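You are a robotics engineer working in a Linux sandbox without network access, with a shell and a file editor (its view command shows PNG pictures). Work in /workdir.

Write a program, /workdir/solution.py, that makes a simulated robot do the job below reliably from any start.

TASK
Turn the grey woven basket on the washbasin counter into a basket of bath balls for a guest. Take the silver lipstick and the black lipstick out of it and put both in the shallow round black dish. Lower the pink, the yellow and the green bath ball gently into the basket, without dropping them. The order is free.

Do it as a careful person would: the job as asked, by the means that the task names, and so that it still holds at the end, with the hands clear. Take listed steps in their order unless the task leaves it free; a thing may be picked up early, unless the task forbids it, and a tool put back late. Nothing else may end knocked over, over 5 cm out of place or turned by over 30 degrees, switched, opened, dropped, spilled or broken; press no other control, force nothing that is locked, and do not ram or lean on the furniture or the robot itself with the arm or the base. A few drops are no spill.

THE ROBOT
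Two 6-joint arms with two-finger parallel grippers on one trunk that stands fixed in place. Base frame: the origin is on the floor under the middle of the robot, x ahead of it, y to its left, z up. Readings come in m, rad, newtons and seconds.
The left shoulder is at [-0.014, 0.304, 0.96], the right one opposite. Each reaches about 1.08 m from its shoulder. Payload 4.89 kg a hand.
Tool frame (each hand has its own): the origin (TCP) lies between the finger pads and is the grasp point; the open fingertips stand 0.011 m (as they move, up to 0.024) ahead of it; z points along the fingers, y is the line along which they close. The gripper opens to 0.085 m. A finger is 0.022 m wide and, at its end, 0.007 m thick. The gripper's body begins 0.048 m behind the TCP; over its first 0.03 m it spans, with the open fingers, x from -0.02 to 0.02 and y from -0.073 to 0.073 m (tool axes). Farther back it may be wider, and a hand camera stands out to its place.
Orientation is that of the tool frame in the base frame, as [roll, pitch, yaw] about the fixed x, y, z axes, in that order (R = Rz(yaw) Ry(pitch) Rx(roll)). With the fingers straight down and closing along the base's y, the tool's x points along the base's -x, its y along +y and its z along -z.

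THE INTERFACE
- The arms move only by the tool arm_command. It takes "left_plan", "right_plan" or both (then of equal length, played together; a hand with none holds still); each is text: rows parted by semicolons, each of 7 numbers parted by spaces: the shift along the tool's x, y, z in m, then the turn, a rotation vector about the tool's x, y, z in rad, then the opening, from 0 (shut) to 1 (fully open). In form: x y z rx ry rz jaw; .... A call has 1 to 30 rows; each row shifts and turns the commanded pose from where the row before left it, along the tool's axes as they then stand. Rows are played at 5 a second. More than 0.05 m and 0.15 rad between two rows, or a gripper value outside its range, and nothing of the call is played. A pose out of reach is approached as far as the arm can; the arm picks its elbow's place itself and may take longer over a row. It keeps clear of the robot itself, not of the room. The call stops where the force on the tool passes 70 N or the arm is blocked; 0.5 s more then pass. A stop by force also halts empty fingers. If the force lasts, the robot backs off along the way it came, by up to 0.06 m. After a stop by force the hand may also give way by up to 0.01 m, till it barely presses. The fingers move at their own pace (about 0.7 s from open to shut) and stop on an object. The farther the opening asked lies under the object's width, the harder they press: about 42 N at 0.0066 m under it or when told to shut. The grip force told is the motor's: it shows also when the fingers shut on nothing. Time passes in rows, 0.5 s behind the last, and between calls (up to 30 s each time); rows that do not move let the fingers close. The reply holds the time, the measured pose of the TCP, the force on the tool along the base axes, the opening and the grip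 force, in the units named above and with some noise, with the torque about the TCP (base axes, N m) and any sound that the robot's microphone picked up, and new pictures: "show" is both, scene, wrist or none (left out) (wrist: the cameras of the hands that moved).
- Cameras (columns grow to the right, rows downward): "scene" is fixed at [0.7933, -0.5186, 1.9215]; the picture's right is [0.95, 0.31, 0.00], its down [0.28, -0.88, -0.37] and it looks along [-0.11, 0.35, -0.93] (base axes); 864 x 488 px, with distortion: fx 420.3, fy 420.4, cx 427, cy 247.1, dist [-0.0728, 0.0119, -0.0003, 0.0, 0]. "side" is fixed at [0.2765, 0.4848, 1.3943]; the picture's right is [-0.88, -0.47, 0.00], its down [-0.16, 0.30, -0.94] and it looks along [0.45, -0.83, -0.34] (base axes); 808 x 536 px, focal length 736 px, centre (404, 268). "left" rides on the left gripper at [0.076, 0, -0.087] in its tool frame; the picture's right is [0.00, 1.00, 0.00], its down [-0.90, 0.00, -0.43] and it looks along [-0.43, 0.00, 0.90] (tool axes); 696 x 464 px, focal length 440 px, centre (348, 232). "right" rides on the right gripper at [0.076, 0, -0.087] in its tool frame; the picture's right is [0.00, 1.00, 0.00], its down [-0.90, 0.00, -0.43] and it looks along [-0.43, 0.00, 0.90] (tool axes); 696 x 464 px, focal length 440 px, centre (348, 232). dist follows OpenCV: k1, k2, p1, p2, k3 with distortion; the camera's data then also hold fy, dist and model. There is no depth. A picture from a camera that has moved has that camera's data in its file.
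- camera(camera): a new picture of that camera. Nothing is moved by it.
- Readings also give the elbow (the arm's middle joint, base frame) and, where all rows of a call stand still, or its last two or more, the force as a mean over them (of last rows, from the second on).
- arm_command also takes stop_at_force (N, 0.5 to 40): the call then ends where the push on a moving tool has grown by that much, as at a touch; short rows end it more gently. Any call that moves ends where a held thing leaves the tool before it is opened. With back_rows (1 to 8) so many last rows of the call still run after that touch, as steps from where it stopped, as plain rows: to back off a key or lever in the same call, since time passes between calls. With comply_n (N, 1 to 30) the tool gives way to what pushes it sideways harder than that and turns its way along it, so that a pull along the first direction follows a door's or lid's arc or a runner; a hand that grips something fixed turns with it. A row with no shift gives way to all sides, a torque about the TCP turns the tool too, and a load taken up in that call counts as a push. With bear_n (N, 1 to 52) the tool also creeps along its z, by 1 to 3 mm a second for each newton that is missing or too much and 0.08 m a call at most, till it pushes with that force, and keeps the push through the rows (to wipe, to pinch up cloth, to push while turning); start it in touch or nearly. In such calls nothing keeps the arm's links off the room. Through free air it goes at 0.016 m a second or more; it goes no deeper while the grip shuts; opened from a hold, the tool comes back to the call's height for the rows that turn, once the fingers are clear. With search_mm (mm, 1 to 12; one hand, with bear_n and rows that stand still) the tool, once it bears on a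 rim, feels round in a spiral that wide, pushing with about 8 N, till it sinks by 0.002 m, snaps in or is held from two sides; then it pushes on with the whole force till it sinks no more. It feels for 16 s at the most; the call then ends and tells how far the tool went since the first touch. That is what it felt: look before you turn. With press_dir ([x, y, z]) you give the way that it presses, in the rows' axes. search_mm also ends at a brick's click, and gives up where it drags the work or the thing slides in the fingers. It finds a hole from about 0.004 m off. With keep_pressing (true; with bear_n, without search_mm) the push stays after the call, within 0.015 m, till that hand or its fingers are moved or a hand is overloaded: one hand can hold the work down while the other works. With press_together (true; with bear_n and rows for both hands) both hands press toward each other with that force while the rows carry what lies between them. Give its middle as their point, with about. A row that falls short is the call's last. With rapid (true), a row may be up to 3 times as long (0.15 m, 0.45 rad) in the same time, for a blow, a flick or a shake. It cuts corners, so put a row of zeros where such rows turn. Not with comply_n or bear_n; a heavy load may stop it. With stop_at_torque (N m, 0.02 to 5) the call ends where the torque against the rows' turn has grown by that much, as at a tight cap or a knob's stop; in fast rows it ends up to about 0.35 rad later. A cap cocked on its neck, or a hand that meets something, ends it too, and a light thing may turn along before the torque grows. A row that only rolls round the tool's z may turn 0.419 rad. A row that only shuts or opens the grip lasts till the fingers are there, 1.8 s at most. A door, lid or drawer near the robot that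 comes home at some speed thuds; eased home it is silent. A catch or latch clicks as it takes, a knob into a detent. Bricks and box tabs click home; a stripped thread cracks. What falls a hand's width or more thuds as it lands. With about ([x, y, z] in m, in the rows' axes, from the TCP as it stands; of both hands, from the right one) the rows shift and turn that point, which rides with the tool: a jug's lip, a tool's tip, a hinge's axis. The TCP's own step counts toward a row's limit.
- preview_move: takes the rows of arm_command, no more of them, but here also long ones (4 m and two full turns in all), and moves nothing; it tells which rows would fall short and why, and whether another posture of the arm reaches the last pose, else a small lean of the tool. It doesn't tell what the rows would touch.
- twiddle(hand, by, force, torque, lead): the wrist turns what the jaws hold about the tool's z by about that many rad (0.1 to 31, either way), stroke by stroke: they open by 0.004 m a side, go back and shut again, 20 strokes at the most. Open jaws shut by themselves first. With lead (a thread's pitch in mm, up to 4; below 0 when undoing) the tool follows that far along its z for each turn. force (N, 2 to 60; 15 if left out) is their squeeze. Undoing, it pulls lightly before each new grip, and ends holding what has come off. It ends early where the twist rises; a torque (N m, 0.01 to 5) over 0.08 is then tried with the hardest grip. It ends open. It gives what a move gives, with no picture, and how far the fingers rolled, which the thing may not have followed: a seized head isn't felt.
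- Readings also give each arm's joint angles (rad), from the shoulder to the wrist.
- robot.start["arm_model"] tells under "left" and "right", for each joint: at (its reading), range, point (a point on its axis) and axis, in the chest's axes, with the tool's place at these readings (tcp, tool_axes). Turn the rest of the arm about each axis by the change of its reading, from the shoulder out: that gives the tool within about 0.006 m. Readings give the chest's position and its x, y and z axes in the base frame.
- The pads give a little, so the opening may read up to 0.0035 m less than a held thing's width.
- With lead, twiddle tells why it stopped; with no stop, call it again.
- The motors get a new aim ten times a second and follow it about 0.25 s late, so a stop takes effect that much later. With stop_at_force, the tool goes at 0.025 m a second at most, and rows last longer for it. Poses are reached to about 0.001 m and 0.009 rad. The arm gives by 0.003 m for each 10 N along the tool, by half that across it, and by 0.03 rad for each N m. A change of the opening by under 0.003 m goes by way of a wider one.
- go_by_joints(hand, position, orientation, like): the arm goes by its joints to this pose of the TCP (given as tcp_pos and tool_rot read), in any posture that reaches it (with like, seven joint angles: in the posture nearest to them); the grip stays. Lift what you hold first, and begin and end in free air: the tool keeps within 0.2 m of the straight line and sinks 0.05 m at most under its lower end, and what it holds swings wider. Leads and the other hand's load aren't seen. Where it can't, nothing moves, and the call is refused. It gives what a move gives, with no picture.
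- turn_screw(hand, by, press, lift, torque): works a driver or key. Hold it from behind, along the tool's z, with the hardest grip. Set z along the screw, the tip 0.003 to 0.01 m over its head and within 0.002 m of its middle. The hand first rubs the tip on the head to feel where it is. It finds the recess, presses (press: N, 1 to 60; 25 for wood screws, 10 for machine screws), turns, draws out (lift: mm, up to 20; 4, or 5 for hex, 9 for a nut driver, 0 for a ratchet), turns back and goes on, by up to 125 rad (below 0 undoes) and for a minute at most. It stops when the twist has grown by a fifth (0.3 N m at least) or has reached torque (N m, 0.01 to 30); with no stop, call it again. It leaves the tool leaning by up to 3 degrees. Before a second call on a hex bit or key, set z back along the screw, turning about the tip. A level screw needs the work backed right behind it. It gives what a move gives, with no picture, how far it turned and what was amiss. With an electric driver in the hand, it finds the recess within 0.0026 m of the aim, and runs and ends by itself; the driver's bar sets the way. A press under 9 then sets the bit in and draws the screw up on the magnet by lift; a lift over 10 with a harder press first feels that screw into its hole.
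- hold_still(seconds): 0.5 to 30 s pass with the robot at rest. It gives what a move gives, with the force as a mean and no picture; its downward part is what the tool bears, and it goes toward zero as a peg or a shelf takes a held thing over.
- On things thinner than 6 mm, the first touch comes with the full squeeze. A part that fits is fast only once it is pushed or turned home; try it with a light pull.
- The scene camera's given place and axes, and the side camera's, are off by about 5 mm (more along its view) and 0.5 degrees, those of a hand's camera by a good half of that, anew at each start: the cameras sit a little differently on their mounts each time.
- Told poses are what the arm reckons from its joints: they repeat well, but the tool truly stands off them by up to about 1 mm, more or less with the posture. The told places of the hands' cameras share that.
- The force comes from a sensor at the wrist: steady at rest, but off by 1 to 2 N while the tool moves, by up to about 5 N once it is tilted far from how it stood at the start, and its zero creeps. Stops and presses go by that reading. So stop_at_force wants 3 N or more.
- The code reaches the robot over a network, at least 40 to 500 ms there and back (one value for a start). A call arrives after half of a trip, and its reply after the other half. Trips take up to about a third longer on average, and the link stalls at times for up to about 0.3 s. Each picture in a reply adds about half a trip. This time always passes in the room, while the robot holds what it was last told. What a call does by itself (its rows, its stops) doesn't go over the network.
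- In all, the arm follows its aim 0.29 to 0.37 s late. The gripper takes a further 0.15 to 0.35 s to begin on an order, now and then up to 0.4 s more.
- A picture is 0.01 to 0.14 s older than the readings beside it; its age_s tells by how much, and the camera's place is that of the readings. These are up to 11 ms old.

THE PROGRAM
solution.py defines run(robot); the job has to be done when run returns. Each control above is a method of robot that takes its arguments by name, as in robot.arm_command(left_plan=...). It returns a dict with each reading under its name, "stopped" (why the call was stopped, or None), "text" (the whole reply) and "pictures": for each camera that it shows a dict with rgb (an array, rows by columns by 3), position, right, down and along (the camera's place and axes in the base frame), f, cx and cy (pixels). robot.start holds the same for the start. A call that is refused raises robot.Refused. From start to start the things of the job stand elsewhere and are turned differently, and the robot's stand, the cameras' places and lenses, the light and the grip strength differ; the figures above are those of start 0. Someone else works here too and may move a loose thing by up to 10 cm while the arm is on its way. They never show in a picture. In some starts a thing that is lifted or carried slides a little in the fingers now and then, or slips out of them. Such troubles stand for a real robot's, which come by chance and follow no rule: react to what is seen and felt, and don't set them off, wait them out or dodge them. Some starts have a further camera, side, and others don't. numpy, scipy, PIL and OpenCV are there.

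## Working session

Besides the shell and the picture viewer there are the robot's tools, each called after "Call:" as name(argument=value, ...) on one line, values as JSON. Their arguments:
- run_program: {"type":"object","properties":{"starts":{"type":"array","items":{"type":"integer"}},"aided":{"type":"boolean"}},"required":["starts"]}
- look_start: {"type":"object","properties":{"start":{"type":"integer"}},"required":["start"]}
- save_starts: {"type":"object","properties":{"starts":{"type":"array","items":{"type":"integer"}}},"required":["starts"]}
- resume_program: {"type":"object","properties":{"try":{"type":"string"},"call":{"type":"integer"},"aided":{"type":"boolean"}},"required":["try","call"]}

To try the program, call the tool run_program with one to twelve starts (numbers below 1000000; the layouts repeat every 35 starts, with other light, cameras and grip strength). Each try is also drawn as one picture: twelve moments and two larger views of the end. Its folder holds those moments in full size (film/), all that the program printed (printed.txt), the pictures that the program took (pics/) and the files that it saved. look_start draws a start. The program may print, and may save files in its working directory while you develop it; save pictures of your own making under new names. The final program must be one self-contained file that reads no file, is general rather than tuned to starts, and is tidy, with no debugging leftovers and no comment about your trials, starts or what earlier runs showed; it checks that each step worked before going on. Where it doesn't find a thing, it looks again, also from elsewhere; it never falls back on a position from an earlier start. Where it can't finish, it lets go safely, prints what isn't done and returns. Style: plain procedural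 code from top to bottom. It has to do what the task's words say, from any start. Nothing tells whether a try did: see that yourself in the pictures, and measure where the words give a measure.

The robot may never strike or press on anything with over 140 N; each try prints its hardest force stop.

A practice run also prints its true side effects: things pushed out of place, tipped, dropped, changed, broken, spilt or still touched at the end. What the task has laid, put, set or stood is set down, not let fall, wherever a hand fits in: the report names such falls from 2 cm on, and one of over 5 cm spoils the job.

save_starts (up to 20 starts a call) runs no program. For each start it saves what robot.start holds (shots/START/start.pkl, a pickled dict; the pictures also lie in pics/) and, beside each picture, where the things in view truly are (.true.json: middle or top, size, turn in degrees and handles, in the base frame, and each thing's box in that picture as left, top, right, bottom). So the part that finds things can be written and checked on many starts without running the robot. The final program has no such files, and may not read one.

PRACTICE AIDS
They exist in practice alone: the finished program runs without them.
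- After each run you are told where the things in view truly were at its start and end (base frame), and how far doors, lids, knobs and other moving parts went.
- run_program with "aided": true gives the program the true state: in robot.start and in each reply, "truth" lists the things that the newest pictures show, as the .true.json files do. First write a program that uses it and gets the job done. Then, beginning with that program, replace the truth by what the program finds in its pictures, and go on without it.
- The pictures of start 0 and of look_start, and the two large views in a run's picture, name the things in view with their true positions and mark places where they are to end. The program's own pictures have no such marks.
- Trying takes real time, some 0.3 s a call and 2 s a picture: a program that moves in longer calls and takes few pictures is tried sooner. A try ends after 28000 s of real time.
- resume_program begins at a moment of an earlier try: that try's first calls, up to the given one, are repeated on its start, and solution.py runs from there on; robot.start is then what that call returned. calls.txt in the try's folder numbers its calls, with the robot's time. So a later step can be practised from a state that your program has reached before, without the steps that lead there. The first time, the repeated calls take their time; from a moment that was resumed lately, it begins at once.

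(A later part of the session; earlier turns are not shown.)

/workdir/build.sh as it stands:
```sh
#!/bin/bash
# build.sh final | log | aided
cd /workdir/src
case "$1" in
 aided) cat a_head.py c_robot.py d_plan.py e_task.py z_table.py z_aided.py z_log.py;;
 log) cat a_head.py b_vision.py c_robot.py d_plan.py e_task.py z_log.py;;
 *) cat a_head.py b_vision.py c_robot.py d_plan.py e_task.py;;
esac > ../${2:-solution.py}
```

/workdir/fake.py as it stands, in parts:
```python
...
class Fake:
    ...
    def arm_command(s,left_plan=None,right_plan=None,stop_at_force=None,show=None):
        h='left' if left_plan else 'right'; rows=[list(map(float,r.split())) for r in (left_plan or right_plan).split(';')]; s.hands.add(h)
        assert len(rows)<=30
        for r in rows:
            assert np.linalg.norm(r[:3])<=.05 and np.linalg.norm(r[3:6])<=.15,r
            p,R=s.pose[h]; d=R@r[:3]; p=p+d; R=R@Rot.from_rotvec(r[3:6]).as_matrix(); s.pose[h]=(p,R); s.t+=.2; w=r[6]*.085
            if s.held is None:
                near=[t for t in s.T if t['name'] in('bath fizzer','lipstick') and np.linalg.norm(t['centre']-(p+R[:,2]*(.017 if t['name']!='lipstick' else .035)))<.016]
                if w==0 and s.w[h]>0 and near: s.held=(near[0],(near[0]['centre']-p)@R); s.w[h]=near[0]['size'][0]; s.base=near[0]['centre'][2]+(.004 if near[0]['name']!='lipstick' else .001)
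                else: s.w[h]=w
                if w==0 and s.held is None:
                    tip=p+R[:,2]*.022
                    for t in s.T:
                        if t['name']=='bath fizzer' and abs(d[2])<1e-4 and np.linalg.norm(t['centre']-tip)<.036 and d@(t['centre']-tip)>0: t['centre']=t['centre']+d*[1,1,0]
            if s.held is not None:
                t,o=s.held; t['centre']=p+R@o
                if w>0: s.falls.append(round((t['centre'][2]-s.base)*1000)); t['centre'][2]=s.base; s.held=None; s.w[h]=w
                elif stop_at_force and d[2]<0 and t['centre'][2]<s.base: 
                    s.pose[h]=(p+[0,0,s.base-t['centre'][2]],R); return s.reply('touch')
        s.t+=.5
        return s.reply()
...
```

```bash
cd /workdir; python - <<'EOF'
s=open('fake.py').read()
s=s.replace("np.linalg.norm(t['centre']-(p+R[:,2]*(.017 if t['name']!='lipstick' else .035)))<.016]","np.linalg.norm(t['centre']+[0,0,.028*(t['name']=='lipstick')]-(p+R[:,2]*.015))<.016]")
open('fake.py','w').write(s)
EOF
grep -E 'plan_push|basket_place|balls in \[\[' /tmp/fake_4.txt | uniq | head -30; export OMP_NUM_THREADS=1 OPENBLAS_NUM_THREADS=1; (timeout 560 python fake.py 3 28 12 > /tmp/f1.txt &  timeout 560 python fake.py 31 33 14 > /tmp/f2.txt; wait); cat /tmp/f1.txt /tmp/f2.txt
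```

```text
    basket_place right [ 0.8451 -0.2333  0.8931] lean 12 cost 2.02 lift 0.3  3.7s
    basket_place right [ 0.8451 -0.2333  0.8931] lean 12 cost 2.01 lift 0.3  0.4s
    basket_place right [ 0.8451 -0.2333  0.8931] lean 12 cost 1.62 lift 0.3  0.4s
    basket_place right [ 0.8451 -0.2333  0.8931] lean 12 cost 1.17 lift 0.3  0.4s
    basket [  0.836  -0.235 140.01 ] balls in [[-8.0, -10.0, np.float64(0.876)]]
    plan_push right [ 0.8578 -0.264   0.9051] lean 22 cost 28.40  fc 18.8 0.7s
    plan_push right [ 0.8578 -0.264   0.9051] lean 22 cost 28.40  fc 18.8 0.6s
    basket [  0.836  -0.235 140.01 ] balls in [[-8.0, -10.0, np.float64(0.876)]]
    plan_push right [ 0.8578 -0.264   0.9051] lean 22 cost 27.30  fc 18.8 0.6s
    basket [  0.836  -0.235 140.01 ] balls in [[37.0, -26.0, np.float64(0.876)]]
    basket_place right [ 0.8575 -0.2349  0.9105] lean 24 cost 22.10 lift 18.8  0.4s
    basket [  0.836  -0.235 140.01 ] balls in [[37.0, -26.0, np.float64(0.876)]]
    basket_place right [ 0.8575 -0.2349  0.9105] lean 24 cost 22.11 lift 18.8  0.4s
    basket_place right [ 0.8575 -0.2349  0.9105] lean 24 cost 21.55 lift 18.8  0.4s
    basket [  0.836  -0.235 140.01 ] balls in [[37.0, -26.0, np.float64(0.876)]]
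    basket_place right [ 0.8575 -0.2349  0.9105] lean 24 cost 21.00 lift 18.8  0.4s
    basket [  0.836  -0.235 140.01 ] balls in [[37.0, -26.0, np.float64(0.876)]]
    basket_place right [ 0.8574 -0.2352  0.9105] lean 24 cost 21.62 lift 18.8  0.4s
    basket [  0.836  -0.235 140.01 ] balls in [[37.0, -26.0, np.float64(0.876)]]
    basket_place right [ 0.8575 -0.2349  0.9105] lean 24 cost 21.00 lift 18.8  0.5s
    basket [  0.836  -0.235 140.01 ] balls in [[37.0, -26.0, np.float64(0.876)], [-22.0, -18.0, np.float64(0.876)]]
    basket_place right [ 0.8174 -0.2475  0.9117] lean 13 cost 11.22 lift 19.0  0.4s
    basket [  0.836  -0.235 140.01 ] balls in [[37.0, -26.0, np.float64(0.876)], [-22.0, -18.0, np.float64(0.876)]]
    basket_place right [ 0.8174 -0.2475  0.9117] lean 13 cost 10.99 lift 19.0  0.4s
    basket_place right [ 0.8174 -0.2475  0.9117] lean 13 cost 10.94 lift 19.0  0.3s
    basket [  0.836  -0.235 140.01 ] balls in [[37.0, -26.0, np.float64(0.876)], [-22.0, -18.0, np.float64(0.876)]]
    basket_place right [ 0.8171 -0.2478  0.9117] lean 13 cost 10.50 lift 19.0  0.4s
    basket [  0.836  -0.235 140.01 ] balls in [[37.0, -26.0, np.float64(0.876)], [-22.0, -18.0, np.float64(0.876)]]
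    basket_place right [ 0.8166 -0.2483  0.9118] lean 13 cost 11.19 lift 19.3  3.4s
    basket [  0.836  -0.235 140.01 ] balls in [[37.0, -26.0, np.float64(0.876)], [-22.0, -18.0, np.float64(0.876)]]
3 cpu 30 sim 182 {'right'} falls [0, 0, 0, 9, 11] [] missing [] to move [] []
28 cpu 10 sim 74 {'left', 'right'} falls [0, 0] ['no clear pose to take a lipstick', 'no clear pose to take a lipstick', 'no clear pose to take a lipstick']        [0.79999814, 0.24410114, 0.9265    ]])] ['pink', 'yellow', 'green']
12 cpu 48 sim 169 {'right'} falls [0, 0, 0, 6, 10] [] missing [] to move [] []
31 cpu 47 sim 204 {'right'} falls [0, 0, 0, 0, 6, 9] [] missing [] to move [] []
33 cpu 25 sim 237 {'right'} falls [0, 0, 0, 3, 10, 24] ["the ball could not be lowered nearer than 24 mm to the basket's floor", "the ball could not be lowered nearer than 24 mm to the basket's floor", "the ball could not be lowered nearer than 24 mm to the basket's floor"] missing [] to move [] []
14 cpu 54 sim 167 {'right'} falls [0, 0, 0, 6, 10] [] missing [] to move [] []
```

```bash
cd /workdir
./build.sh aided
```

```text
(no output)
```

Call:
run_program(starts=[0,1,2,5,6,9], aided=true)

```text
start 0: the program ran to its end; ended at 364 s after 154 calls; force stops 0; side effects: none; picture: runs/009_start0/film.png
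truly, at the start (base frame, m): lipstick middle [0.829, -0.336, 0.887], turned -125.0 degrees; ring dish middle [0.92, -0.437, 0.912], turned -135.0 degrees; lipstick middle [0.776, -0.327, 0.887], turned -125.0 degrees; bath fizzer middle [0.815, -0.167, 0.874], turned -134.0 degrees; woven basket middle [0.82, -0.311, 0.894], turned -135.0 degrees; bath fizzer middle [0.65, -0.204, 0.874], turned -65.0 degrees; bath fizzer middle [0.707, -0.276, 0.874], turned -38.0 degrees
truly, at the end (base frame, m): lipstick middle [0.913, -0.417, 0.888], turned -135.0 degrees; ring dish middle [0.92, -0.437, 0.912], turned -135.0 degrees; lipstick middle [0.905, -0.445, 0.888], turned -80.0 degrees; bath fizzer middle [0.82, -0.283, 0.878], turned -64.0 degrees; woven basket middle [0.826, -0.311, 0.894], turned -137.0 degrees; bath fizzer middle [0.868, -0.306, 0.878], turned -68.0 degrees; bath fizzer middle [0.82, -0.335, 0.878], turned 9.0 degrees
truly, parts that move: spray trigger turns from 0 (shut) to 22 (open) degrees: -0 at the start, -0 to -0 on the way, -0 at the end; soap dispenser pump slides from 0 (shut) to 14 (open) mm: -0 at the start, -0 to -0 on the way, -0 at the end
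 np.float64(0.876)]]
    basket_place right [ 0.815  -0.2854  0.9065] lean 12 cost 6.14 lift 13.7  0.6s
    plan_ball right [ 0.8096 -0.172   0.8875] lean 25 cost 1.55   0.7s
#136 t322.1 cpu70 arm r [0.811, -0.1707, 1.0072] [-172.0, 23.0, -117.0] F [0.9, 0.0, -0.6] w 0.062 
#137 t327.7 cpu70 arm r [0.8105, -0.1694, 0.8919] [-171.0, 23.0, -117.0] F [0.9, 0.5, 0.0] w 0.062 
#138 t329.1 cpu70 arm r [0.8105, -0.1692, 0.8876] [-172.0, 23.0, -117.0] F [1.0, 0.8, -0.3] w 0.062 
#139 t331.4 cpu70 arm r [0.8105, -0.1693, 0.8879] [-171.0, 23.0, -117.0] F [0.6, 0.3, -0.2] w 0.0488 
#140 t333.0 cpu70 arm r [0.8103, -0.1693, 0.917] [-172.0, 23.0, -117.0] F [0.8, 0.5, -1.5] w 0.0488 
#141 t334.9 cpu70 arm r [0.8102, -0.1692, 1.008] [-172.0, 23.0, -117.0] F [0.2, 0.5, -2.1] w 0.0488 
== put_ball
    basket_place right [ 0.815  -0.2854  0.9065] lean 12 cost 6.56 lift 13.7  0.6s
#142 t338.5 cpu71 arm r [0.8161, -0.2829, 1.0082] [-168.0, 0.0, -51.0] F [0.8, 0.9, -1.2] w 0.0488 
#143 camera right
    ball in hand [ 0.5 -2.6 16.9]
    basket [   0.822   -0.31  -135.01 ] balls in [[-33.0, 23.0, np.float64(0.876)], [21.0, 14.0, np.float64(0.876)]]
    basket_place right [ 0.8149 -0.2852  0.9047] lean 12 cost 5.34 lift 12.1  2.4s
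#144 t342.3 cpu74 arm r [0.8152, -0.2827, 1.0081] [-168.0, 0.0, -45.0] F [0.9, 0.5, -0.9] w 0.0488 
#145 t346.8 cpu74 arm r [0.8148, -0.2829, 0.9232] [-168.0, 0.0, -45.0] F [0.7, 0.4, -0.7] w 0.0488 
#146 t349.8 cpu74 arm r [0.8146, -0.2829, 0.9028] [-168.0, 0.0, -45.0] F [0.5, 0.0, -0.4] w 0.0488 
#147 t351.4 cpu74 arm r [0.8146, -0.2829, 0.9027] [-168.0, 0.0, -45.0] F [0.9, 0.2, -0.2] w 0.055 
#148 t353.1 cpu74 arm r [0.815, -0.2827, 0.9328] [-168.0, 0.0, -45.0] F [0.7, 0.9, -0.8] w 0.0542 
#149 t354.7 cpu74 arm r [0.8149, -0.2827, 1.0084] [-168.0, 0.0, -45.0] F [0.6, 0.1, -0.4] w 0.0542 
#150 t356.2 cpu74 arm r [0.8203, -0.3051, 1.0582] [180.0, 0.0, -45.0] F [0.6, 0.4, -0.2] w 0.055 
#151 camera right
    basket [   0.826   -0.311 -137.01 ] balls in [[-34.0, 25.0, np.float64(0.876)], [21.0, 13.0, np.float64(0.876)], [-15.0, -25.0, np.float64(0.876)]]
== survey
#152 t358.1 cpu74 arm r [0.8038, -0.2859, 1.1654] [-180.0, -14.0, -45.0] F [0.2, 0.2, -1.1] w 0.0542 
#153 camera right
    basket [   0.826   -0.311 -137.01 ] balls in [[-34.0, 25.0, np.float64(0.876)], [21.0, 13.0, np.float64(0.876)], [-15.0, -25.0, np.float64(0.876)]]
#154 t364.2 cpu74 arm r [0.4154, -0.4511, 1.2401] [-180.0, -0.0, 180.0] F [0.9, 0.2, 0.2] w 0.0542 
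missing [] to move [] []

start 1: the program ran to its end; ended at 316 s after 131 calls; force stops 0; side effects: none; picture: runs/009_start1/film.png
truly, at the start (base frame, m): lipstick middle [0.808, -0.322, 0.887], turned -112.0 degrees; ring dish middle [0.92, -0.437, 0.912], turned -135.0 degrees; bath fizzer middle [0.745, -0.102, 0.874], turned -93.0 degrees; woven basket middle [0.794, -0.299, 0.894], turned -122.0 degrees; bath fizzer middle [0.694, -0.165, 0.874], turned -135.0 degrees; bath fizzer middle [0.686, -0.247, 0.874], turned -135.0 degrees; lipstick cap middle [0.755, -0.324, 0.904], turned -112.0 degrees; basin tap lever middle [0.707, -0.698, 0.953], turned to -0.0 degrees (shut 0.0, open 25.0); lipstick cap middle [0.808, -0.322, 0.904], turned -112.0 degrees; basin tap heat collar middle [0.72, -0.711, 0.936], turned to 0.0 degrees (shut 45.0, open -45.0)
truly, at the end (base frame, m): lipstick middle [0.913, -0.418, 0.888], turned -137.0 degrees; ring dish middle [0.92, -0.437, 0.912], turned -135.0 degrees; lipstick middle [0.905, -0.445, 0.888], turned -82.0 degrees; bath fizzer middle [0.808, -0.332, 0.878], turned 0.0 degrees; woven basket middle [0.799, -0.304, 0.894], turned -122.0 degrees; bath fizzer middle [0.759, -0.32, 0.878], turned -132.0 degrees; bath fizzer middle [0.797, -0.277, 0.878], turned -41.0 degrees; basin tap lever middle [0.707, -0.698, 0.953], turned to -0.0 degrees (shut 0.0, open 25.0)
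truly, parts that move: basin tap lever turns from 0 (shut) to 25 (open) degrees: -0 at the start, -0 to -0 on the way, -0 at the end; basin tap heat collar turns from 45 (shut) to -45 (open) degrees: 0 at the start, 0 to 0 on the way, 0 at the end; spray trigger turns from 0 (shut) to 22 (open) degrees: -0 at the start, -0 to -0 on the way, -0 at the end; soap dispenser pump slides from 0 (shut) to 14 (open) mm: -0 at the start, -0 to -0 on the way, -0 at the end; first aid tin lid turns from 0 (shut) to 100 (open) degrees: -0 at the start, -0 to -0 on the way, -0 at the end
ed pose now l']
Setback: the ball could not be lowered nearer than 79 mm to the basket's floor
== recover
#113 t276.0 cpu47 hold r [0.811, -0.3264, 0.9747] [168.0, -0.0, -33.0] F [0.4, 1.1, 0.5] w 0.0503 
#114 t277.7 cpu47 arm r [0.8107, -0.3264, 1.0046] [168.0, -0.0, -33.0] F [-0.1, 1.2, -0.4] w 0.0503 
#115 t278.8 cpu47 arm r [0.8105, -0.3264, 1.0082] [168.0, -0.0, -33.0] F [-0.4, 0.9, 0.6] w 0.0503 
== survey
#116 t280.9 cpu47 arm r [0.7994, -0.2909, 1.1651] [180.0, -15.0, -30.0] F [0.1, 0.4, -1.1] w 0.0503 
#117 camera right
    ball in hand [-3.4 -2.5 16.8]
    basket [   0.796   -0.301 -122.009] balls in [[35.0, -25.0, np.float64(0.876)], [-22.0, -16.0, np.float64(0.876)]]
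== put_ball
    basket_place right [ 0.8109 -0.3251  0.9046] lean 12 cost 5.78 lift 12.1  3.2s
#118 t286.6 cpu50 arm r [0.8106, -0.3239, 1.0089] [168.0, 0.0, -32.0] F [0.1, 1.0, 0.3] w 0.0503 
#119 camera right
    ball in hand [-3.  -2.9 16.8]
    basket [   0.796   -0.301 -122.009] balls in [[35.0, -25.0, np.float64(0.876)], [-22.0, -16.0, np.float64(0.876)]]
    basket_place right [ 0.8106 -0.3249  0.9045] lean 12 cost 5.38 lift 12.1  0.7s
#120 t288.7 cpu51 arm r [0.8108, -0.3242, 1.0084] [168.0, 0.0, -32.0] F [0.0, 0.6, -0.1] w 0.0503 
#121 t293.2 cpu51 arm r [0.8107, -0.3243, 0.9237] [168.0, 0.0, -32.0] F [0.4, 0.8, 0.5] w 0.0503 
#122 t296.3 cpu51 arm r [0.8102, -0.3243, 0.9036] [168.0, 0.0, -32.0] F [1.0, 0.9, 0.2] w 0.0503 
#123 t298.2 cpu51 arm r [0.8102, -0.3243, 0.9036] [168.0, 0.0, -32.0] F [0.3, 1.2, 1.2] w 0.054 
#124 t299.8 cpu51 arm r [0.8103, -0.3242, 0.9334] [168.0, 0.0, -32.0] F [-0.5, 1.1, 0.3] w 0.054 
#125 t301.5 cpu51 arm r [0.8107, -0.3241, 1.0087] [168.0, 0.0, -32.0] F [-0.5, 1.3, 0.7] w 0.054 
#126 t308.5 cpu51 arm r [0.8061, -0.3321, 1.0507] [176.0, -12.0, 126.0] F [-0.7, 2.4, 0.6] w 0.054 
#127 t309.9 cpu51 arm r [0.8053, -0.3327, 1.0547] [-180.0, -15.0, 105.0] F [-0.5, 1.5, -0.4] w 0.054 
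#128 camera right
    basket [   0.799   -0.304 -122.009] balls in [[35.0, -25.0, np.float64(0.876)], [-22.0, -16.0, np.float64(0.876)], [19.0, 22.0, np.float64(0.876)]]
== survey
#129 t312.1 cpu51 arm r [0.8159, -0.3998, 1.1512] [-180.0, -30.0, 90.0] F [-1.1, 1.9, -1.1] w 0.054 
#130 camera right
    basket [   0.799   -0.304 -122.009] balls in [[35.0, -25.0, np.float64(0.876)], [-22.0, -16.0, np.float64(0.876)], [19.0, 22.0, np.float64(0.876)]]
#131 t316.1 cpu51 arm r [0.5254, -0.4149, 1.217] [-180.0, -0.0, 180.0] F [-0.4, 1.0, 0.3] w 0.054 
missing [] to move [] []

start 2: the program ran to its end; ended at 413 s after 185 calls; force stops 0; side effects: none; picture: runs/009_start2/film.png
truly, at the start (base frame, m): lipstick middle [0.817, -0.306, 0.887], turned -27.0 degrees; ring dish middle [0.92, -0.437, 0.912], turned -135.0 degrees; lipstick middle [0.815, -0.359, 0.887], turned -27.0 degrees; bath fizzer middle [0.81, -0.15, 0.874], turned -140.0 degrees; woven basket middle [0.793, -0.318, 0.894], turned -37.0 degrees; bath fizzer middle [0.883, -0.244, 0.874], turned 61.0 degrees; bath fizzer middle [0.66, -0.252, 0.874], turned -175.0 degrees; basin tap lever middle [0.707, -0.698, 0.953], turned to -0.0 degrees (shut 0.0, open 25.0)
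truly, at the end (base frame, m): lipstick middle [0.913, -0.417, 0.888], turned -135.0 degrees; ring dish middle [0.92, -0.437, 0.912], turned -135.0 degrees; lipstick middle [0.905, -0.446, 0.888], turned -80.0 degrees; bath fizzer middle [0.788, -0.35, 0.887], turned 55.0 degrees; woven basket middle [0.792, -0.323, 0.894], turned -37.0 degrees; bath fizzer middle [0.792, -0.295, 0.878], turned -143.0 degrees; bath fizzer middle [0.834, -0.323, 0.878], turned -165.0 degrees; basin tap lever middle [0.707, -0.698, 0.953], turned to -0.0 degrees (shut 0.0, open 25.0)
truly, parts that move: basin tap lever turns from 0 (shut) to 25 (open) degrees: -0 at the start, -0 to -0 on the way, -0 at the end; spray trigger turns from 0 (shut) to 22 (open) degrees: -0 at the start, -0 to -0 on the way, -0 at the end; soap dispenser pump slides from 0 (shut) to 14 (open) mm: -0 at the start, -0 to -0 on the way, -0 at the end
96 ['stopped in row 12 (right hand): the force on the tool changed by as much as was asked; the commanded pose now ']
Setback: the ball could not be lowered nearer than 70 mm to the basket's floor
== recover
#168 t377.7 cpu79 hold r [0.7902, -0.346, 0.9633] [-168.0, -0.0, -127.0] F [-0.1, -0.8, -1.4] w 0.0496 
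#169 t379.3 cpu79 arm r [0.7903, -0.346, 0.9927] [-168.0, -0.0, -127.0] F [-0.2, 0.1, -1.4] w 0.0496 
#170 t380.2 cpu79 arm r [0.7902, -0.3461, 1.0076] [-168.0, -0.0, -127.0] F [-0.7, -0.2, -1.6] w 0.0496 
== survey
#171 t385.5 cpu79 arm r [0.8138, -0.3201, 1.1648] [180.0, -15.0, 90.0] F [-0.8, 0.3, -0.8] w 0.0496 
#172 camera right
    ball in hand [ 0.9 -1.3 16.9]
    basket [  0.79   -0.325 -37.003] balls in [[33.0, 24.0, np.float64(0.876)], [-16.0, 22.0, np.float64(0.876)]]
== put_ball
    basket_place right [ 0.7862 -0.3508  0.9047] lean 12 cost 5.87 lift 12.1  0.7s
#173 t388.5 cpu80 arm r [0.785, -0.351, 1.0086] [167.0, -0.0, 53.0] F [-0.6, 0.0, -0.7] w 0.0496 
#174 camera right
    ball in hand [-0.6 -0.6 16.2]
    basket [  0.79   -0.325 -37.003] balls in [[33.0, 24.0, np.float64(0.876)], [-16.0, 22.0, np.float64(0.876)]]
    basket_place right [ 0.7872 -0.3497  0.905 ] lean 12 cost 6.10 lift 13.1  2.7s
#175 t392.4 cpu83 arm r [0.7864, -0.3493, 1.008] [168.0, 0.0, 53.0] F [-0.3, -0.1, -1.0] w 0.0496 
#176 t396.8 cpu83 arm r [0.7861, -0.3493, 0.9234] [168.0, 0.0, 53.0] F [-0.4, -0.2, -0.6] w 0.0496 
#177 t399.7 cpu83 arm r [0.7861, -0.3495, 0.903] [168.0, 0.0, 53.0] F [-0.6, -0.6, -0.4] w 0.0496 
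#178 t401.2 cpu83 arm r [0.7861, -0.3495, 0.9031] [168.0, 0.0, 53.0] F [0.2, -0.2, 0.0] w 0.0544 
#179 t402.8 cpu83 arm r [0.7861, -0.3496, 0.9327] [168.0, 0.0, 53.0] F [0.0, -0.7, -0.4] w 0.0544 
#180 t404.3 cpu83 arm r [0.7861, -0.3495, 1.0076] [168.0, 0.0, 53.0] F [0.1, 0.0, -0.7] w 0.0544 
#181 t406.3 cpu83 arm r [0.7572, -0.3786, 1.0409] [179.0, -30.0, 60.0] F [-1.5, -1.1, -0.4] w 0.0544 
#182 camera right
    basket [  0.792  -0.323 -37.003] balls in [[34.0, 25.0, np.float64(0.876)], [-17.0, 22.0, np.float64(0.876)], [13.0, -24.0, np.float64(0.885)]]
== survey
#183 t407.9 cpu83 arm r [0.7423, -0.3711, 1.149] [180.0, -30.0, 45.0] F [-1.2, -0.9, -0.2] w 0.0544 
#184 camera right
    basket [  0.792  -0.323 -37.003] balls in [[34.0, 25.0, np.float64(0.876)], [-17.0, 22.0, np.float64(0.876)], [13.0, -24.0, np.float64(0.885)]]
#185 t413.0 cpu83 arm r [0.4481, -0.4652, 1.2023] [-180.0, 0.0, 180.0] F [0.0, 0.2, -0.6] w 0.0544 
missing [] to move [] []

start 5: the program ran to its end; ended at 324 s after 144 calls; force stops 0; side effects: none; picture: runs/009_start5/film.png
truly, at the start (base frame, m): lipstick middle [0.854, -0.324, 0.887], turned -5.0 degrees; ring dish middle [0.956, -0.473, 0.912], turned -135.0 degrees; bath fizzer middle [0.862, -0.201, 0.874], turned -51.0 degrees; woven basket middle [0.837, -0.344, 0.894], turned -15.0 degrees; bath fizzer middle [0.75, -0.212, 0.874], turned -135.0 degrees; bath fizzer middle [0.704, -0.271, 0.874], turned 3.0 degrees; basin tap lever middle [0.742, -0.733, 0.953], turned to -0.0 degrees (shut 0.0, open 25.0)
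truly, at the end (base frame, m): lipstick middle [0.948, -0.455, 0.888], turned -136.0 degrees; ring dish middle [0.956, -0.473, 0.912], turned -135.0 degrees; lipstick middle [0.978, -0.46, 0.888], turned -30.0 degrees; bath fizzer middle [0.856, -0.325, 0.887], turned -29.0 degrees; woven basket middle [0.835, -0.347, 0.894], turned -15.0 degrees; bath fizzer middle [0.862, -0.381, 0.878], turned -95.0 degrees; bath fizzer middle [0.81, -0.358, 0.878], turned 65.0 degrees; basin tap lever middle [0.742, -0.733, 0.953], turned to -0.0 degrees (shut 0.0, open 25.0)
truly, parts that move: basin tap lever turns from 0 (shut) to 25 (open) degrees: -0 at the start, -0 to -0 on the way, -0 at the end; spray trigger turns from 0 (shut) to 22 (open) degrees: -0 at the start, -0 to -0 on the way, -0 at the end; soap dispenser pump slides from 0 (shut) to 14 (open) mm: -0 at the start, -0 to -0 on the way, -0 at the end
e right [ 0.8548 -0.3266  0.9065] lean 12 cost 6.07 lift 13.7  0.8s
    plan_ball right [ 0.8522 -0.2054  0.8853] lean 39 cost 2.71   0.8s
#126 t285.4 cpu49 arm r [0.8528, -0.2054, 1.009] [-161.0, 34.0, -124.0] F [-0.6, -0.7, -0.1] w 0.062 
#127 t291.1 cpu49 arm r [0.8509, -0.2048, 0.8908] [-161.0, 34.0, -124.0] F [-0.9, 0.0, 0.0] w 0.062 
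#128 t292.5 cpu49 arm r [0.851, -0.2046, 0.8869] [-161.0, 34.0, -124.0] F [-0.6, 0.1, 0.2] w 0.062 
#129 t294.8 cpu49 arm r [0.8509, -0.2045, 0.8868] [-161.0, 34.0, -124.0] F [-0.6, 0.0, -0.1] w 0.0489 
#130 t296.4 cpu49 arm r [0.8511, -0.2049, 0.9165] [-161.0, 34.0, -124.0] F [-0.5, 0.0, -1.3] w 0.0489 
#131 t298.3 cpu49 arm r [0.8516, -0.2047, 1.0092] [-161.0, 34.0, -124.0] F [-0.4, 0.0, -0.9] w 0.0489 
== put_ball
    basket_place right [ 0.8548 -0.3266  0.9065] lean 12 cost 6.88 lift 13.7  0.6s
#132 t301.0 cpu49 arm r [0.8539, -0.327, 1.0094] [-168.0, -0.0, -111.0] F [-0.8, -0.1, -1.0] w 0.0489 
#133 camera right
    ball in hand [ 0.7 -0.9 18.6]
    basket [  0.837  -0.345 -15.001] balls in [[35.0, -24.0, np.float64(0.876)], [-19.0, -14.0, np.float64(0.876)]]
    basket_place right [ 0.8546 -0.3262  0.9047] lean 12 cost 4.70 lift 10.5  2.6s
#134 t304.9 cpu52 arm r [0.8545, -0.3263, 1.0092] [-168.0, -0.0, -105.0] F [-0.7, -0.5, -0.9] w 0.0489 
#135 t309.4 cpu52 arm r [0.8534, -0.3253, 0.9243] [-168.0, -0.0, -105.0] F [-0.8, -0.8, -0.7] w 0.0489 
#136 t312.4 cpu52 arm r [0.853, -0.3254, 0.9044] [-168.0, -0.0, -105.0] F [-0.4, -0.2, -0.1] w 0.0484 
#137 t313.9 cpu52 arm r [0.853, -0.3254, 0.9044] [-168.0, -0.0, -105.0] F [-0.4, -0.7, -0.1] w 0.0536 
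#138 t315.5 cpu52 arm r [0.8531, -0.3261, 0.9342] [-168.0, -0.0, -105.0] F [-0.5, -0.5, -0.4] w 0.0536 
#139 t317.2 cpu52 arm r [0.8533, -0.3258, 1.0097] [-168.0, -0.0, -105.0] F [-0.7, -0.4, -0.4] w 0.0536 
#140 t318.6 cpu52 arm r [0.8164, -0.3038, 1.0512] [-165.0, -14.0, -109.0] F [-1.2, -0.9, 0.0] w 0.0536 
#141 camera right
    basket [  0.835  -0.347 -15.001] balls in [[35.0, -26.0, np.float64(0.876)], [-21.0, -17.0, np.float64(0.876)], [15.0, 27.0, np.float64(0.885)]]
== survey
#142 t320.4 cpu52 arm r [0.777, -0.297, 1.1565] [-165.0, -15.0, -109.0] F [-1.4, -0.7, -0.5] w 0.0536 
#143 camera right
    basket [  0.835  -0.347 -15.001] balls in [[35.0, -26.0, np.float64(0.876)], [-21.0, -17.0, np.float64(0.876)], [15.0, 27.0, np.float64(0.885)]]
#144 t324.4 cpu52 arm r [0.492, -0.495, 1.2284] [-180.0, -0.0, -180.0] F [-0.5, -0.4, -0.6] w 0.0536 
missing [] to move [] []

start 6: the program ran to its end; ended at 337 s after 150 calls; force stops 0; side effects: none; picture: runs/009_start6/film.png
truly, at the start (base frame, m): lipstick middle [0.827, -0.267, 0.887], turned -35.0 degrees; ring dish middle [0.92, -0.437, 0.912], turned -135.0 degrees; lipstick middle [0.818, -0.319, 0.887], turned -35.0 degrees; bath fizzer middle [0.749, -0.112, 0.874], turned 125.0 degrees; woven basket middle [0.802, -0.276, 0.894], turned -45.0 degrees; bath fizzer middle [0.685, -0.152, 0.874], turned 135.0 degrees; bath fizzer middle [0.651, -0.248, 0.874], turned 78.0 degrees
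truly, at the end (base frame, m): lipstick middle [0.913, -0.418, 0.888], turned -135.0 degrees; ring dish middle [0.92, -0.437, 0.912], turned -135.0 degrees; lipstick middle [0.941, -0.425, 0.888], turned -30.0 degrees; bath fizzer middle [0.77, -0.284, 0.887], turned 148.0 degrees; woven basket middle [0.793, -0.283, 0.894], turned -42.0 degrees; bath fizzer middle [0.821, -0.287, 0.878], turned -156.0 degrees; bath fizzer middle [0.784, -0.242, 0.878], turned 119.0 degrees
truly, parts that move: spray trigger turns from 0 (shut) to 22 (open) degrees: -0 at the start, -0 to -0 on the way, -0 at the end; soap dispenser pump slides from 0 (shut) to 14 (open) mm: -0 at the start, -0 to -0 on the way, -0 at the end
pped in row 12 (right hand): the force on the tool changed by as much as was asked; the commanded pose now ']
Setback: the ball could not be lowered nearer than 67 mm to the basket's floor
== recover
#133 t294.5 cpu56 hold r [0.7755, -0.2842, 0.9588] [168.0, 0.0, -134.0] F [-0.9, 0.3, -0.3] w 0.0502 
#134 t296.1 cpu56 arm r [0.7752, -0.2845, 0.9888] [168.0, 0.0, -134.0] F [-0.5, 0.2, -0.4] w 0.0502 
#135 t297.0 cpu56 arm r [0.7752, -0.2847, 1.0075] [168.0, 0.0, -134.0] F [-0.7, 0.2, -0.6] w 0.0502 
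== survey
#136 t301.8 cpu56 arm r [0.8153, -0.3211, 1.164] [-180.0, -15.0, 90.0] F [-0.9, 0.0, 0.0] w 0.0502 
#137 camera right
    ball in hand [-4.4  0.7 17.5]
    basket [  0.797  -0.279 -43.003] balls in [[-34.0, 23.0, np.float64(0.876)], [22.0, 15.0, np.float64(0.876)]]
== put_ball
    basket_place right [ 0.7699 -0.2899  0.9043] lean 12 cost 4.89 lift 11.2  2.4s
#138 t309.1 cpu59 arm r [0.7698, -0.2912, 1.0076] [168.0, 0.0, -133.0] F [-0.7, 0.3, -0.8] w 0.0502 
#139 camera right
    ball in hand [-1.5 -0.9 17.2]
    basket [  0.797  -0.279 -43.003] balls in [[-34.0, 23.0, np.float64(0.876)], [22.0, 15.0, np.float64(0.876)]]
    basket_place right [ 0.7719 -0.2877  0.905 ] lean 12 cost 4.93 lift 12.1  2.5s
#140 t312.7 cpu61 arm r [0.7716, -0.2884, 1.0075] [168.0, 0.0, -133.0] F [-0.7, 0.3, -0.6] w 0.0502 
#141 t317.1 cpu61 arm r [0.7717, -0.2883, 0.9226] [168.0, 0.0, -133.0] F [-1.1, -0.1, -0.2] w 0.0502 
#142 t320.0 cpu61 arm r [0.772, -0.2883, 0.9028] [168.0, 0.0, -133.0] F [-1.0, 0.3, -0.2] w 0.0502 
#143 t321.4 cpu61 arm r [0.772, -0.2883, 0.9028] [168.0, 0.0, -133.0] F [-1.2, 0.1, 0.3] w 0.0535 
#144 t322.9 cpu61 arm r [0.7719, -0.2883, 0.9324] [168.0, 0.0, -133.0] F [-0.7, 0.0, 0.3] w 0.0535 
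#145 t324.5 cpu61 arm r [0.7718, -0.2887, 1.0077] [168.0, 0.0, -133.0] F [-0.7, 0.0, 0.1] w 0.0535 
#146 t328.4 cpu61 arm r [0.8144, -0.3103, 1.0541] [180.0, -15.0, 120.0] F [-1.5, -0.1, 0.6] w 0.0535 
#147 camera right
    basket [  0.793  -0.283 -42.003] balls in [[-34.0, 24.0, np.float64(0.876)], [23.0, 16.0, np.float64(0.876)], [-16.0, -16.0, np.float64(0.885)]]
== survey
#148 t331.8 cpu61 arm r [0.7447, -0.3734, 1.1495] [-180.0, -30.0, 45.0] F [-0.6, -0.5, 1.3] w 0.0535 
#149 camera right
    basket [  0.793  -0.283 -42.003] balls in [[-34.0, 24.0, np.float64(0.876)], [23.0, 16.0, np.float64(0.876)], [-16.0, -16.0, np.float64(0.885)]]
#150 t337.1 cpu61 arm r [0.4354, -0.3537, 1.2269] [180.0, 0.0, 180.0] F [-0.2, -0.3, 0.3] w 0.0535 
missing [] to move [] []

start 9: the program ran to its end; ended at 385 s after 156 calls; force stops 0; side effects: none; picture: runs/009_start9/film.png
truly, at the start (base frame, m): lipstick middle [0.847, -0.328, 0.887], turned -35.0 degrees; ring dish middle [0.92, -0.437, 0.912], turned -135.0 degrees; bath fizzer middle [0.805, -0.155, 0.874], turned -129.0 degrees; woven basket middle [0.822, -0.336, 0.894], turned -45.0 degrees; bath fizzer middle [0.714, -0.177, 0.874], turned -135.0 degrees; bath fizzer middle [0.665, -0.225, 0.874], turned -132.0 degrees
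truly, at the end (base frame, m): lipstick middle [0.913, -0.415, 0.888], turned -135.0 degrees; ring dish middle [0.92, -0.437, 0.912], turned -135.0 degrees; lipstick middle [0.905, -0.447, 0.888], turned -80.0 degrees; bath fizzer middle [0.796, -0.342, 0.891], turned -106.0 degrees; woven basket middle [0.818, -0.34, 0.894], turned -45.0 degrees; bath fizzer middle [0.842, -0.345, 0.878], turned -143.0 degrees; bath fizzer middle [0.812, -0.298, 0.878], turned -142.0 degrees
truly, parts that move: spray trigger turns from 0 (shut) to 22 (open) degrees: -0 at the start, -0 to -0 on the way, -0 at the end; soap dispenser pump slides from 0 (shut) to 14 (open) mm: -0 at the start, -0 to -0 on the way, -0 at the end
 plan_ball right [ 0.8    -0.1604  0.8875] lean 25 cost 1.61   0.7s
#138 t337.9 cpu56 arm r [0.7999, -0.1609, 1.0086] [171.0, 24.0, -153.0] F [0.6, 1.8, 1.2] w 0.062 
#139 t343.7 cpu56 arm r [0.8008, -0.1606, 0.8924] [171.0, 24.0, -153.0] F [0.5, 1.8, 1.9] w 0.062 
#140 t345.2 cpu56 arm r [0.8008, -0.1609, 0.888] [171.0, 24.0, -153.0] F [0.9, 2.0, 1.7] w 0.062 
#141 t347.7 cpu56 arm r [0.8007, -0.1608, 0.888] [171.0, 24.0, -153.0] F [1.1, 1.9, 1.4] w 0.0495 
#142 t349.5 cpu56 arm r [0.8009, -0.1614, 0.9176] [171.0, 24.0, -153.0] F [0.6, 2.3, 0.4] w 0.0495 
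#143 t351.6 cpu56 arm r [0.8014, -0.1613, 1.0087] [171.0, 24.0, -153.0] F [0.6, 2.0, 0.6] w 0.0495 
== put_ball
    basket_place right [ 0.7974 -0.343   0.9065] lean 12 cost 6.49 lift 13.7  0.6s
#144 t354.6 cpu56 arm r [0.7996, -0.3436, 1.0093] [168.0, -0.0, -141.0] F [0.5, 0.7, -1.1] w 0.0495 
#145 camera right
    ball in hand [-2.4 -1.6 17. ]
    basket [  0.822  -0.336 -45.003] balls in [[-33.0, 24.0, np.float64(0.876)], [21.0, 13.0, np.float64(0.876)]]
    basket_place right [ 0.7955 -0.3445  0.9064] lean 12 cost 6.05 lift 13.7  2.6s
#146 t358.7 cpu59 arm r [0.7984, -0.3451, 1.009] [168.0, -0.0, -141.0] F [-0.2, 0.3, -1.3] w 0.0495 
#147 t363.1 cpu59 arm r [0.7977, -0.345, 0.9261] [168.0, -0.0, -141.0] F [-0.1, 0.5, -0.9] w 0.0493 
#148 t366.4 cpu59 arm r [0.7976, -0.3453, 0.9082] [168.0, -0.0, -141.0] F [0.1, -0.2, -0.3] w 0.0493 ['stopped in row 11 (right hand): the force on the tool changed by as much as was asked; the commanded pose now ']
#149 t368.1 cpu59 arm r [0.7976, -0.3453, 0.9083] [168.0, -0.0, -141.0] F [-0.3, 0.2, -0.2] w 0.0545 
#150 t369.9 cpu59 arm r [0.7974, -0.3454, 0.938] [168.0, -0.0, -141.0] F [0.1, 0.6, -0.3] w 0.0545 
#151 t371.7 cpu59 arm r [0.7975, -0.3452, 1.0078] [168.0, -0.0, -141.0] F [0.0, 0.9, -0.2] w 0.0545 
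#152 t377.5 cpu59 arm r [0.8314, -0.3801, 1.0491] [-164.0, -14.0, 56.0] F [0.8, 1.5, -0.5] w 0.0545 
#153 camera right
    basket [  0.818  -0.34  -45.003] balls in [[-34.0, 25.0, np.float64(0.876)], [21.0, 13.0, np.float64(0.876)], [-14.0, -17.0, np.float64(0.889)]]
== survey
#154 t379.8 cpu59 arm r [0.8059, -0.3171, 1.1643] [-180.0, -15.0, 60.0] F [0.6, 0.9, -0.1] w 0.0545 
#155 camera right
    basket [  0.818  -0.34  -45.003] balls in [[-34.0, 25.0, np.float64(0.876)], [21.0, 13.0, np.float64(0.876)], [-14.0, -17.0, np.float64(0.889)]]
#156 t385.0 cpu59 arm r [0.3935, -0.3996, 1.2607] [-180.0, 0.0, -180.0] F [0.2, 0.6, 0.4] w 0.0545 
missing [] to move [] []
```

```bash
cd /workdir; for n in 0 1 2 5 6 9; do echo "--- $n"; grep -E "Setback|MOVED|TILTED|stick in hand|ball in hand|sound|thud|left the|slip" runs/009_start$n/printed.txt | cut -c1-170; done
```

```text
--- 0
    stick in hand [ 8.7 -0.4 39.2] expected [ 8.5 -0.  39.5]
    stick in hand [ 9.9  0.2 45.1] expected [ 9.4 -0.  45.3]
    ball in hand [ 0. -0. 18.]
    ball in hand [ 0.1  0.3 19.9]
    ball in hand [ 0.5 -2.6 16.9]
--- 1
    stick in hand [ 9.  -0.4 40.2] expected [ 8.5 -0.  39.5]
    stick in hand [ 9.6 -0.8 44.2] expected [ 9.4 -0.  45.3]
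    ball in hand [ 0. -0. 17.]
    BALL MOVED [ 0.794 -0.299  0.876] [ 0.77  -0.308  0.876]
    ball in hand [-0.9 -0.4 17.7]
    ball in hand [-4.4 -2.3 18.9]
Setback: the ball could not be lowered nearer than 79 mm to the basket's floor
    ball in hand [-3.4 -2.5 16.8]
    ball in hand [-3.  -2.9 16.8]
--- 2
    stick in hand [ 8.6  1.  39.3] expected [ 8.5 -0.  39.5]
    stick in hand [ 9.9  0.2 45.1] expected [ 9.4  0.  45.3]
Setback: the grip missed
    BALL MOVED [ 0.66  -0.252  0.872] [ 0.719 -0.192  0.872]
    ball in hand [-1.  1. 19.]
    ball in hand [ 1.2 -0.4 18. ]
    ball in hand [ 1.  -0.  17.4]
Setback: the ball could not be lowered nearer than 69 mm to the basket's floor
    ball in hand [ 0.2 -0.4 16.7]
    ball in hand [ 1.2  0.1 17.4]
Setback: the ball could not be lowered nearer than 70 mm to the basket's floor
    ball in hand [ 0.9 -1.3 16.9]
    ball in hand [-0.6 -0.6 16.2]
--- 5
    stick in hand [ 8.4 -1.2 40.4] expected [ 8.5 -0.  39.5]
    stick in hand [12.7 -0.5 42.8] expected [13.4  0.  43.7]
    ball in hand [ 1.3 -1.6 18. ]
    BALL MOVED [ 0.838 -0.345  0.876] [ 0.856 -0.366  0.876]
Setback: the grip missed
    BALL MOVED [ 0.704 -0.271  0.872] [ 0.753 -0.219  0.872]
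    ball in hand [ 0.9  0.8 18.1]
    ball in hand [ 0.7 -0.9 18.6]
--- 6
    stick in hand [ 8.4 -0.4 38.3] expected [ 8.5 -0.  39.5]
    stick in hand [13.6 -0.5 44.6] expected [13.4 -0.  43.7]
    ball in hand [ 0. -0. 17.]
    BALL MOVED [ 0.801 -0.267  0.876] [ 0.797 -0.241  0.876]
    ball in hand [ 0.6 -1.1 17.2]
    ball in hand [-1.7 -1.5 16.9]
Setback: the ball could not be lowered nearer than 71 mm to the basket's floor
    ball in hand [-3.4  0.7 16.8]
    ball in hand [-1.6  0.1 16.4]
Setback: the ball could not be lowered nearer than 67 mm to the basket's floor
    ball in hand [-4.4  0.7 17.5]
    ball in hand [-1.5 -0.9 17.2]
--- 9
    stick in hand [ 8.9  1.  40.2] expected [ 8.5 -0.  39.5]
    stick in hand [ 9.   0.3 45.4] expected [ 9.4  0.  45.3]
    stick in hand [ 9.  -0.8 45.5] expected [ 9.4  0.  45.3]
    ball in hand [-1.   0.2 19. ]
    ball in hand [ 0.5  1.6 18.4]
    ball in hand [-2.4 -1.6 17. ]
```

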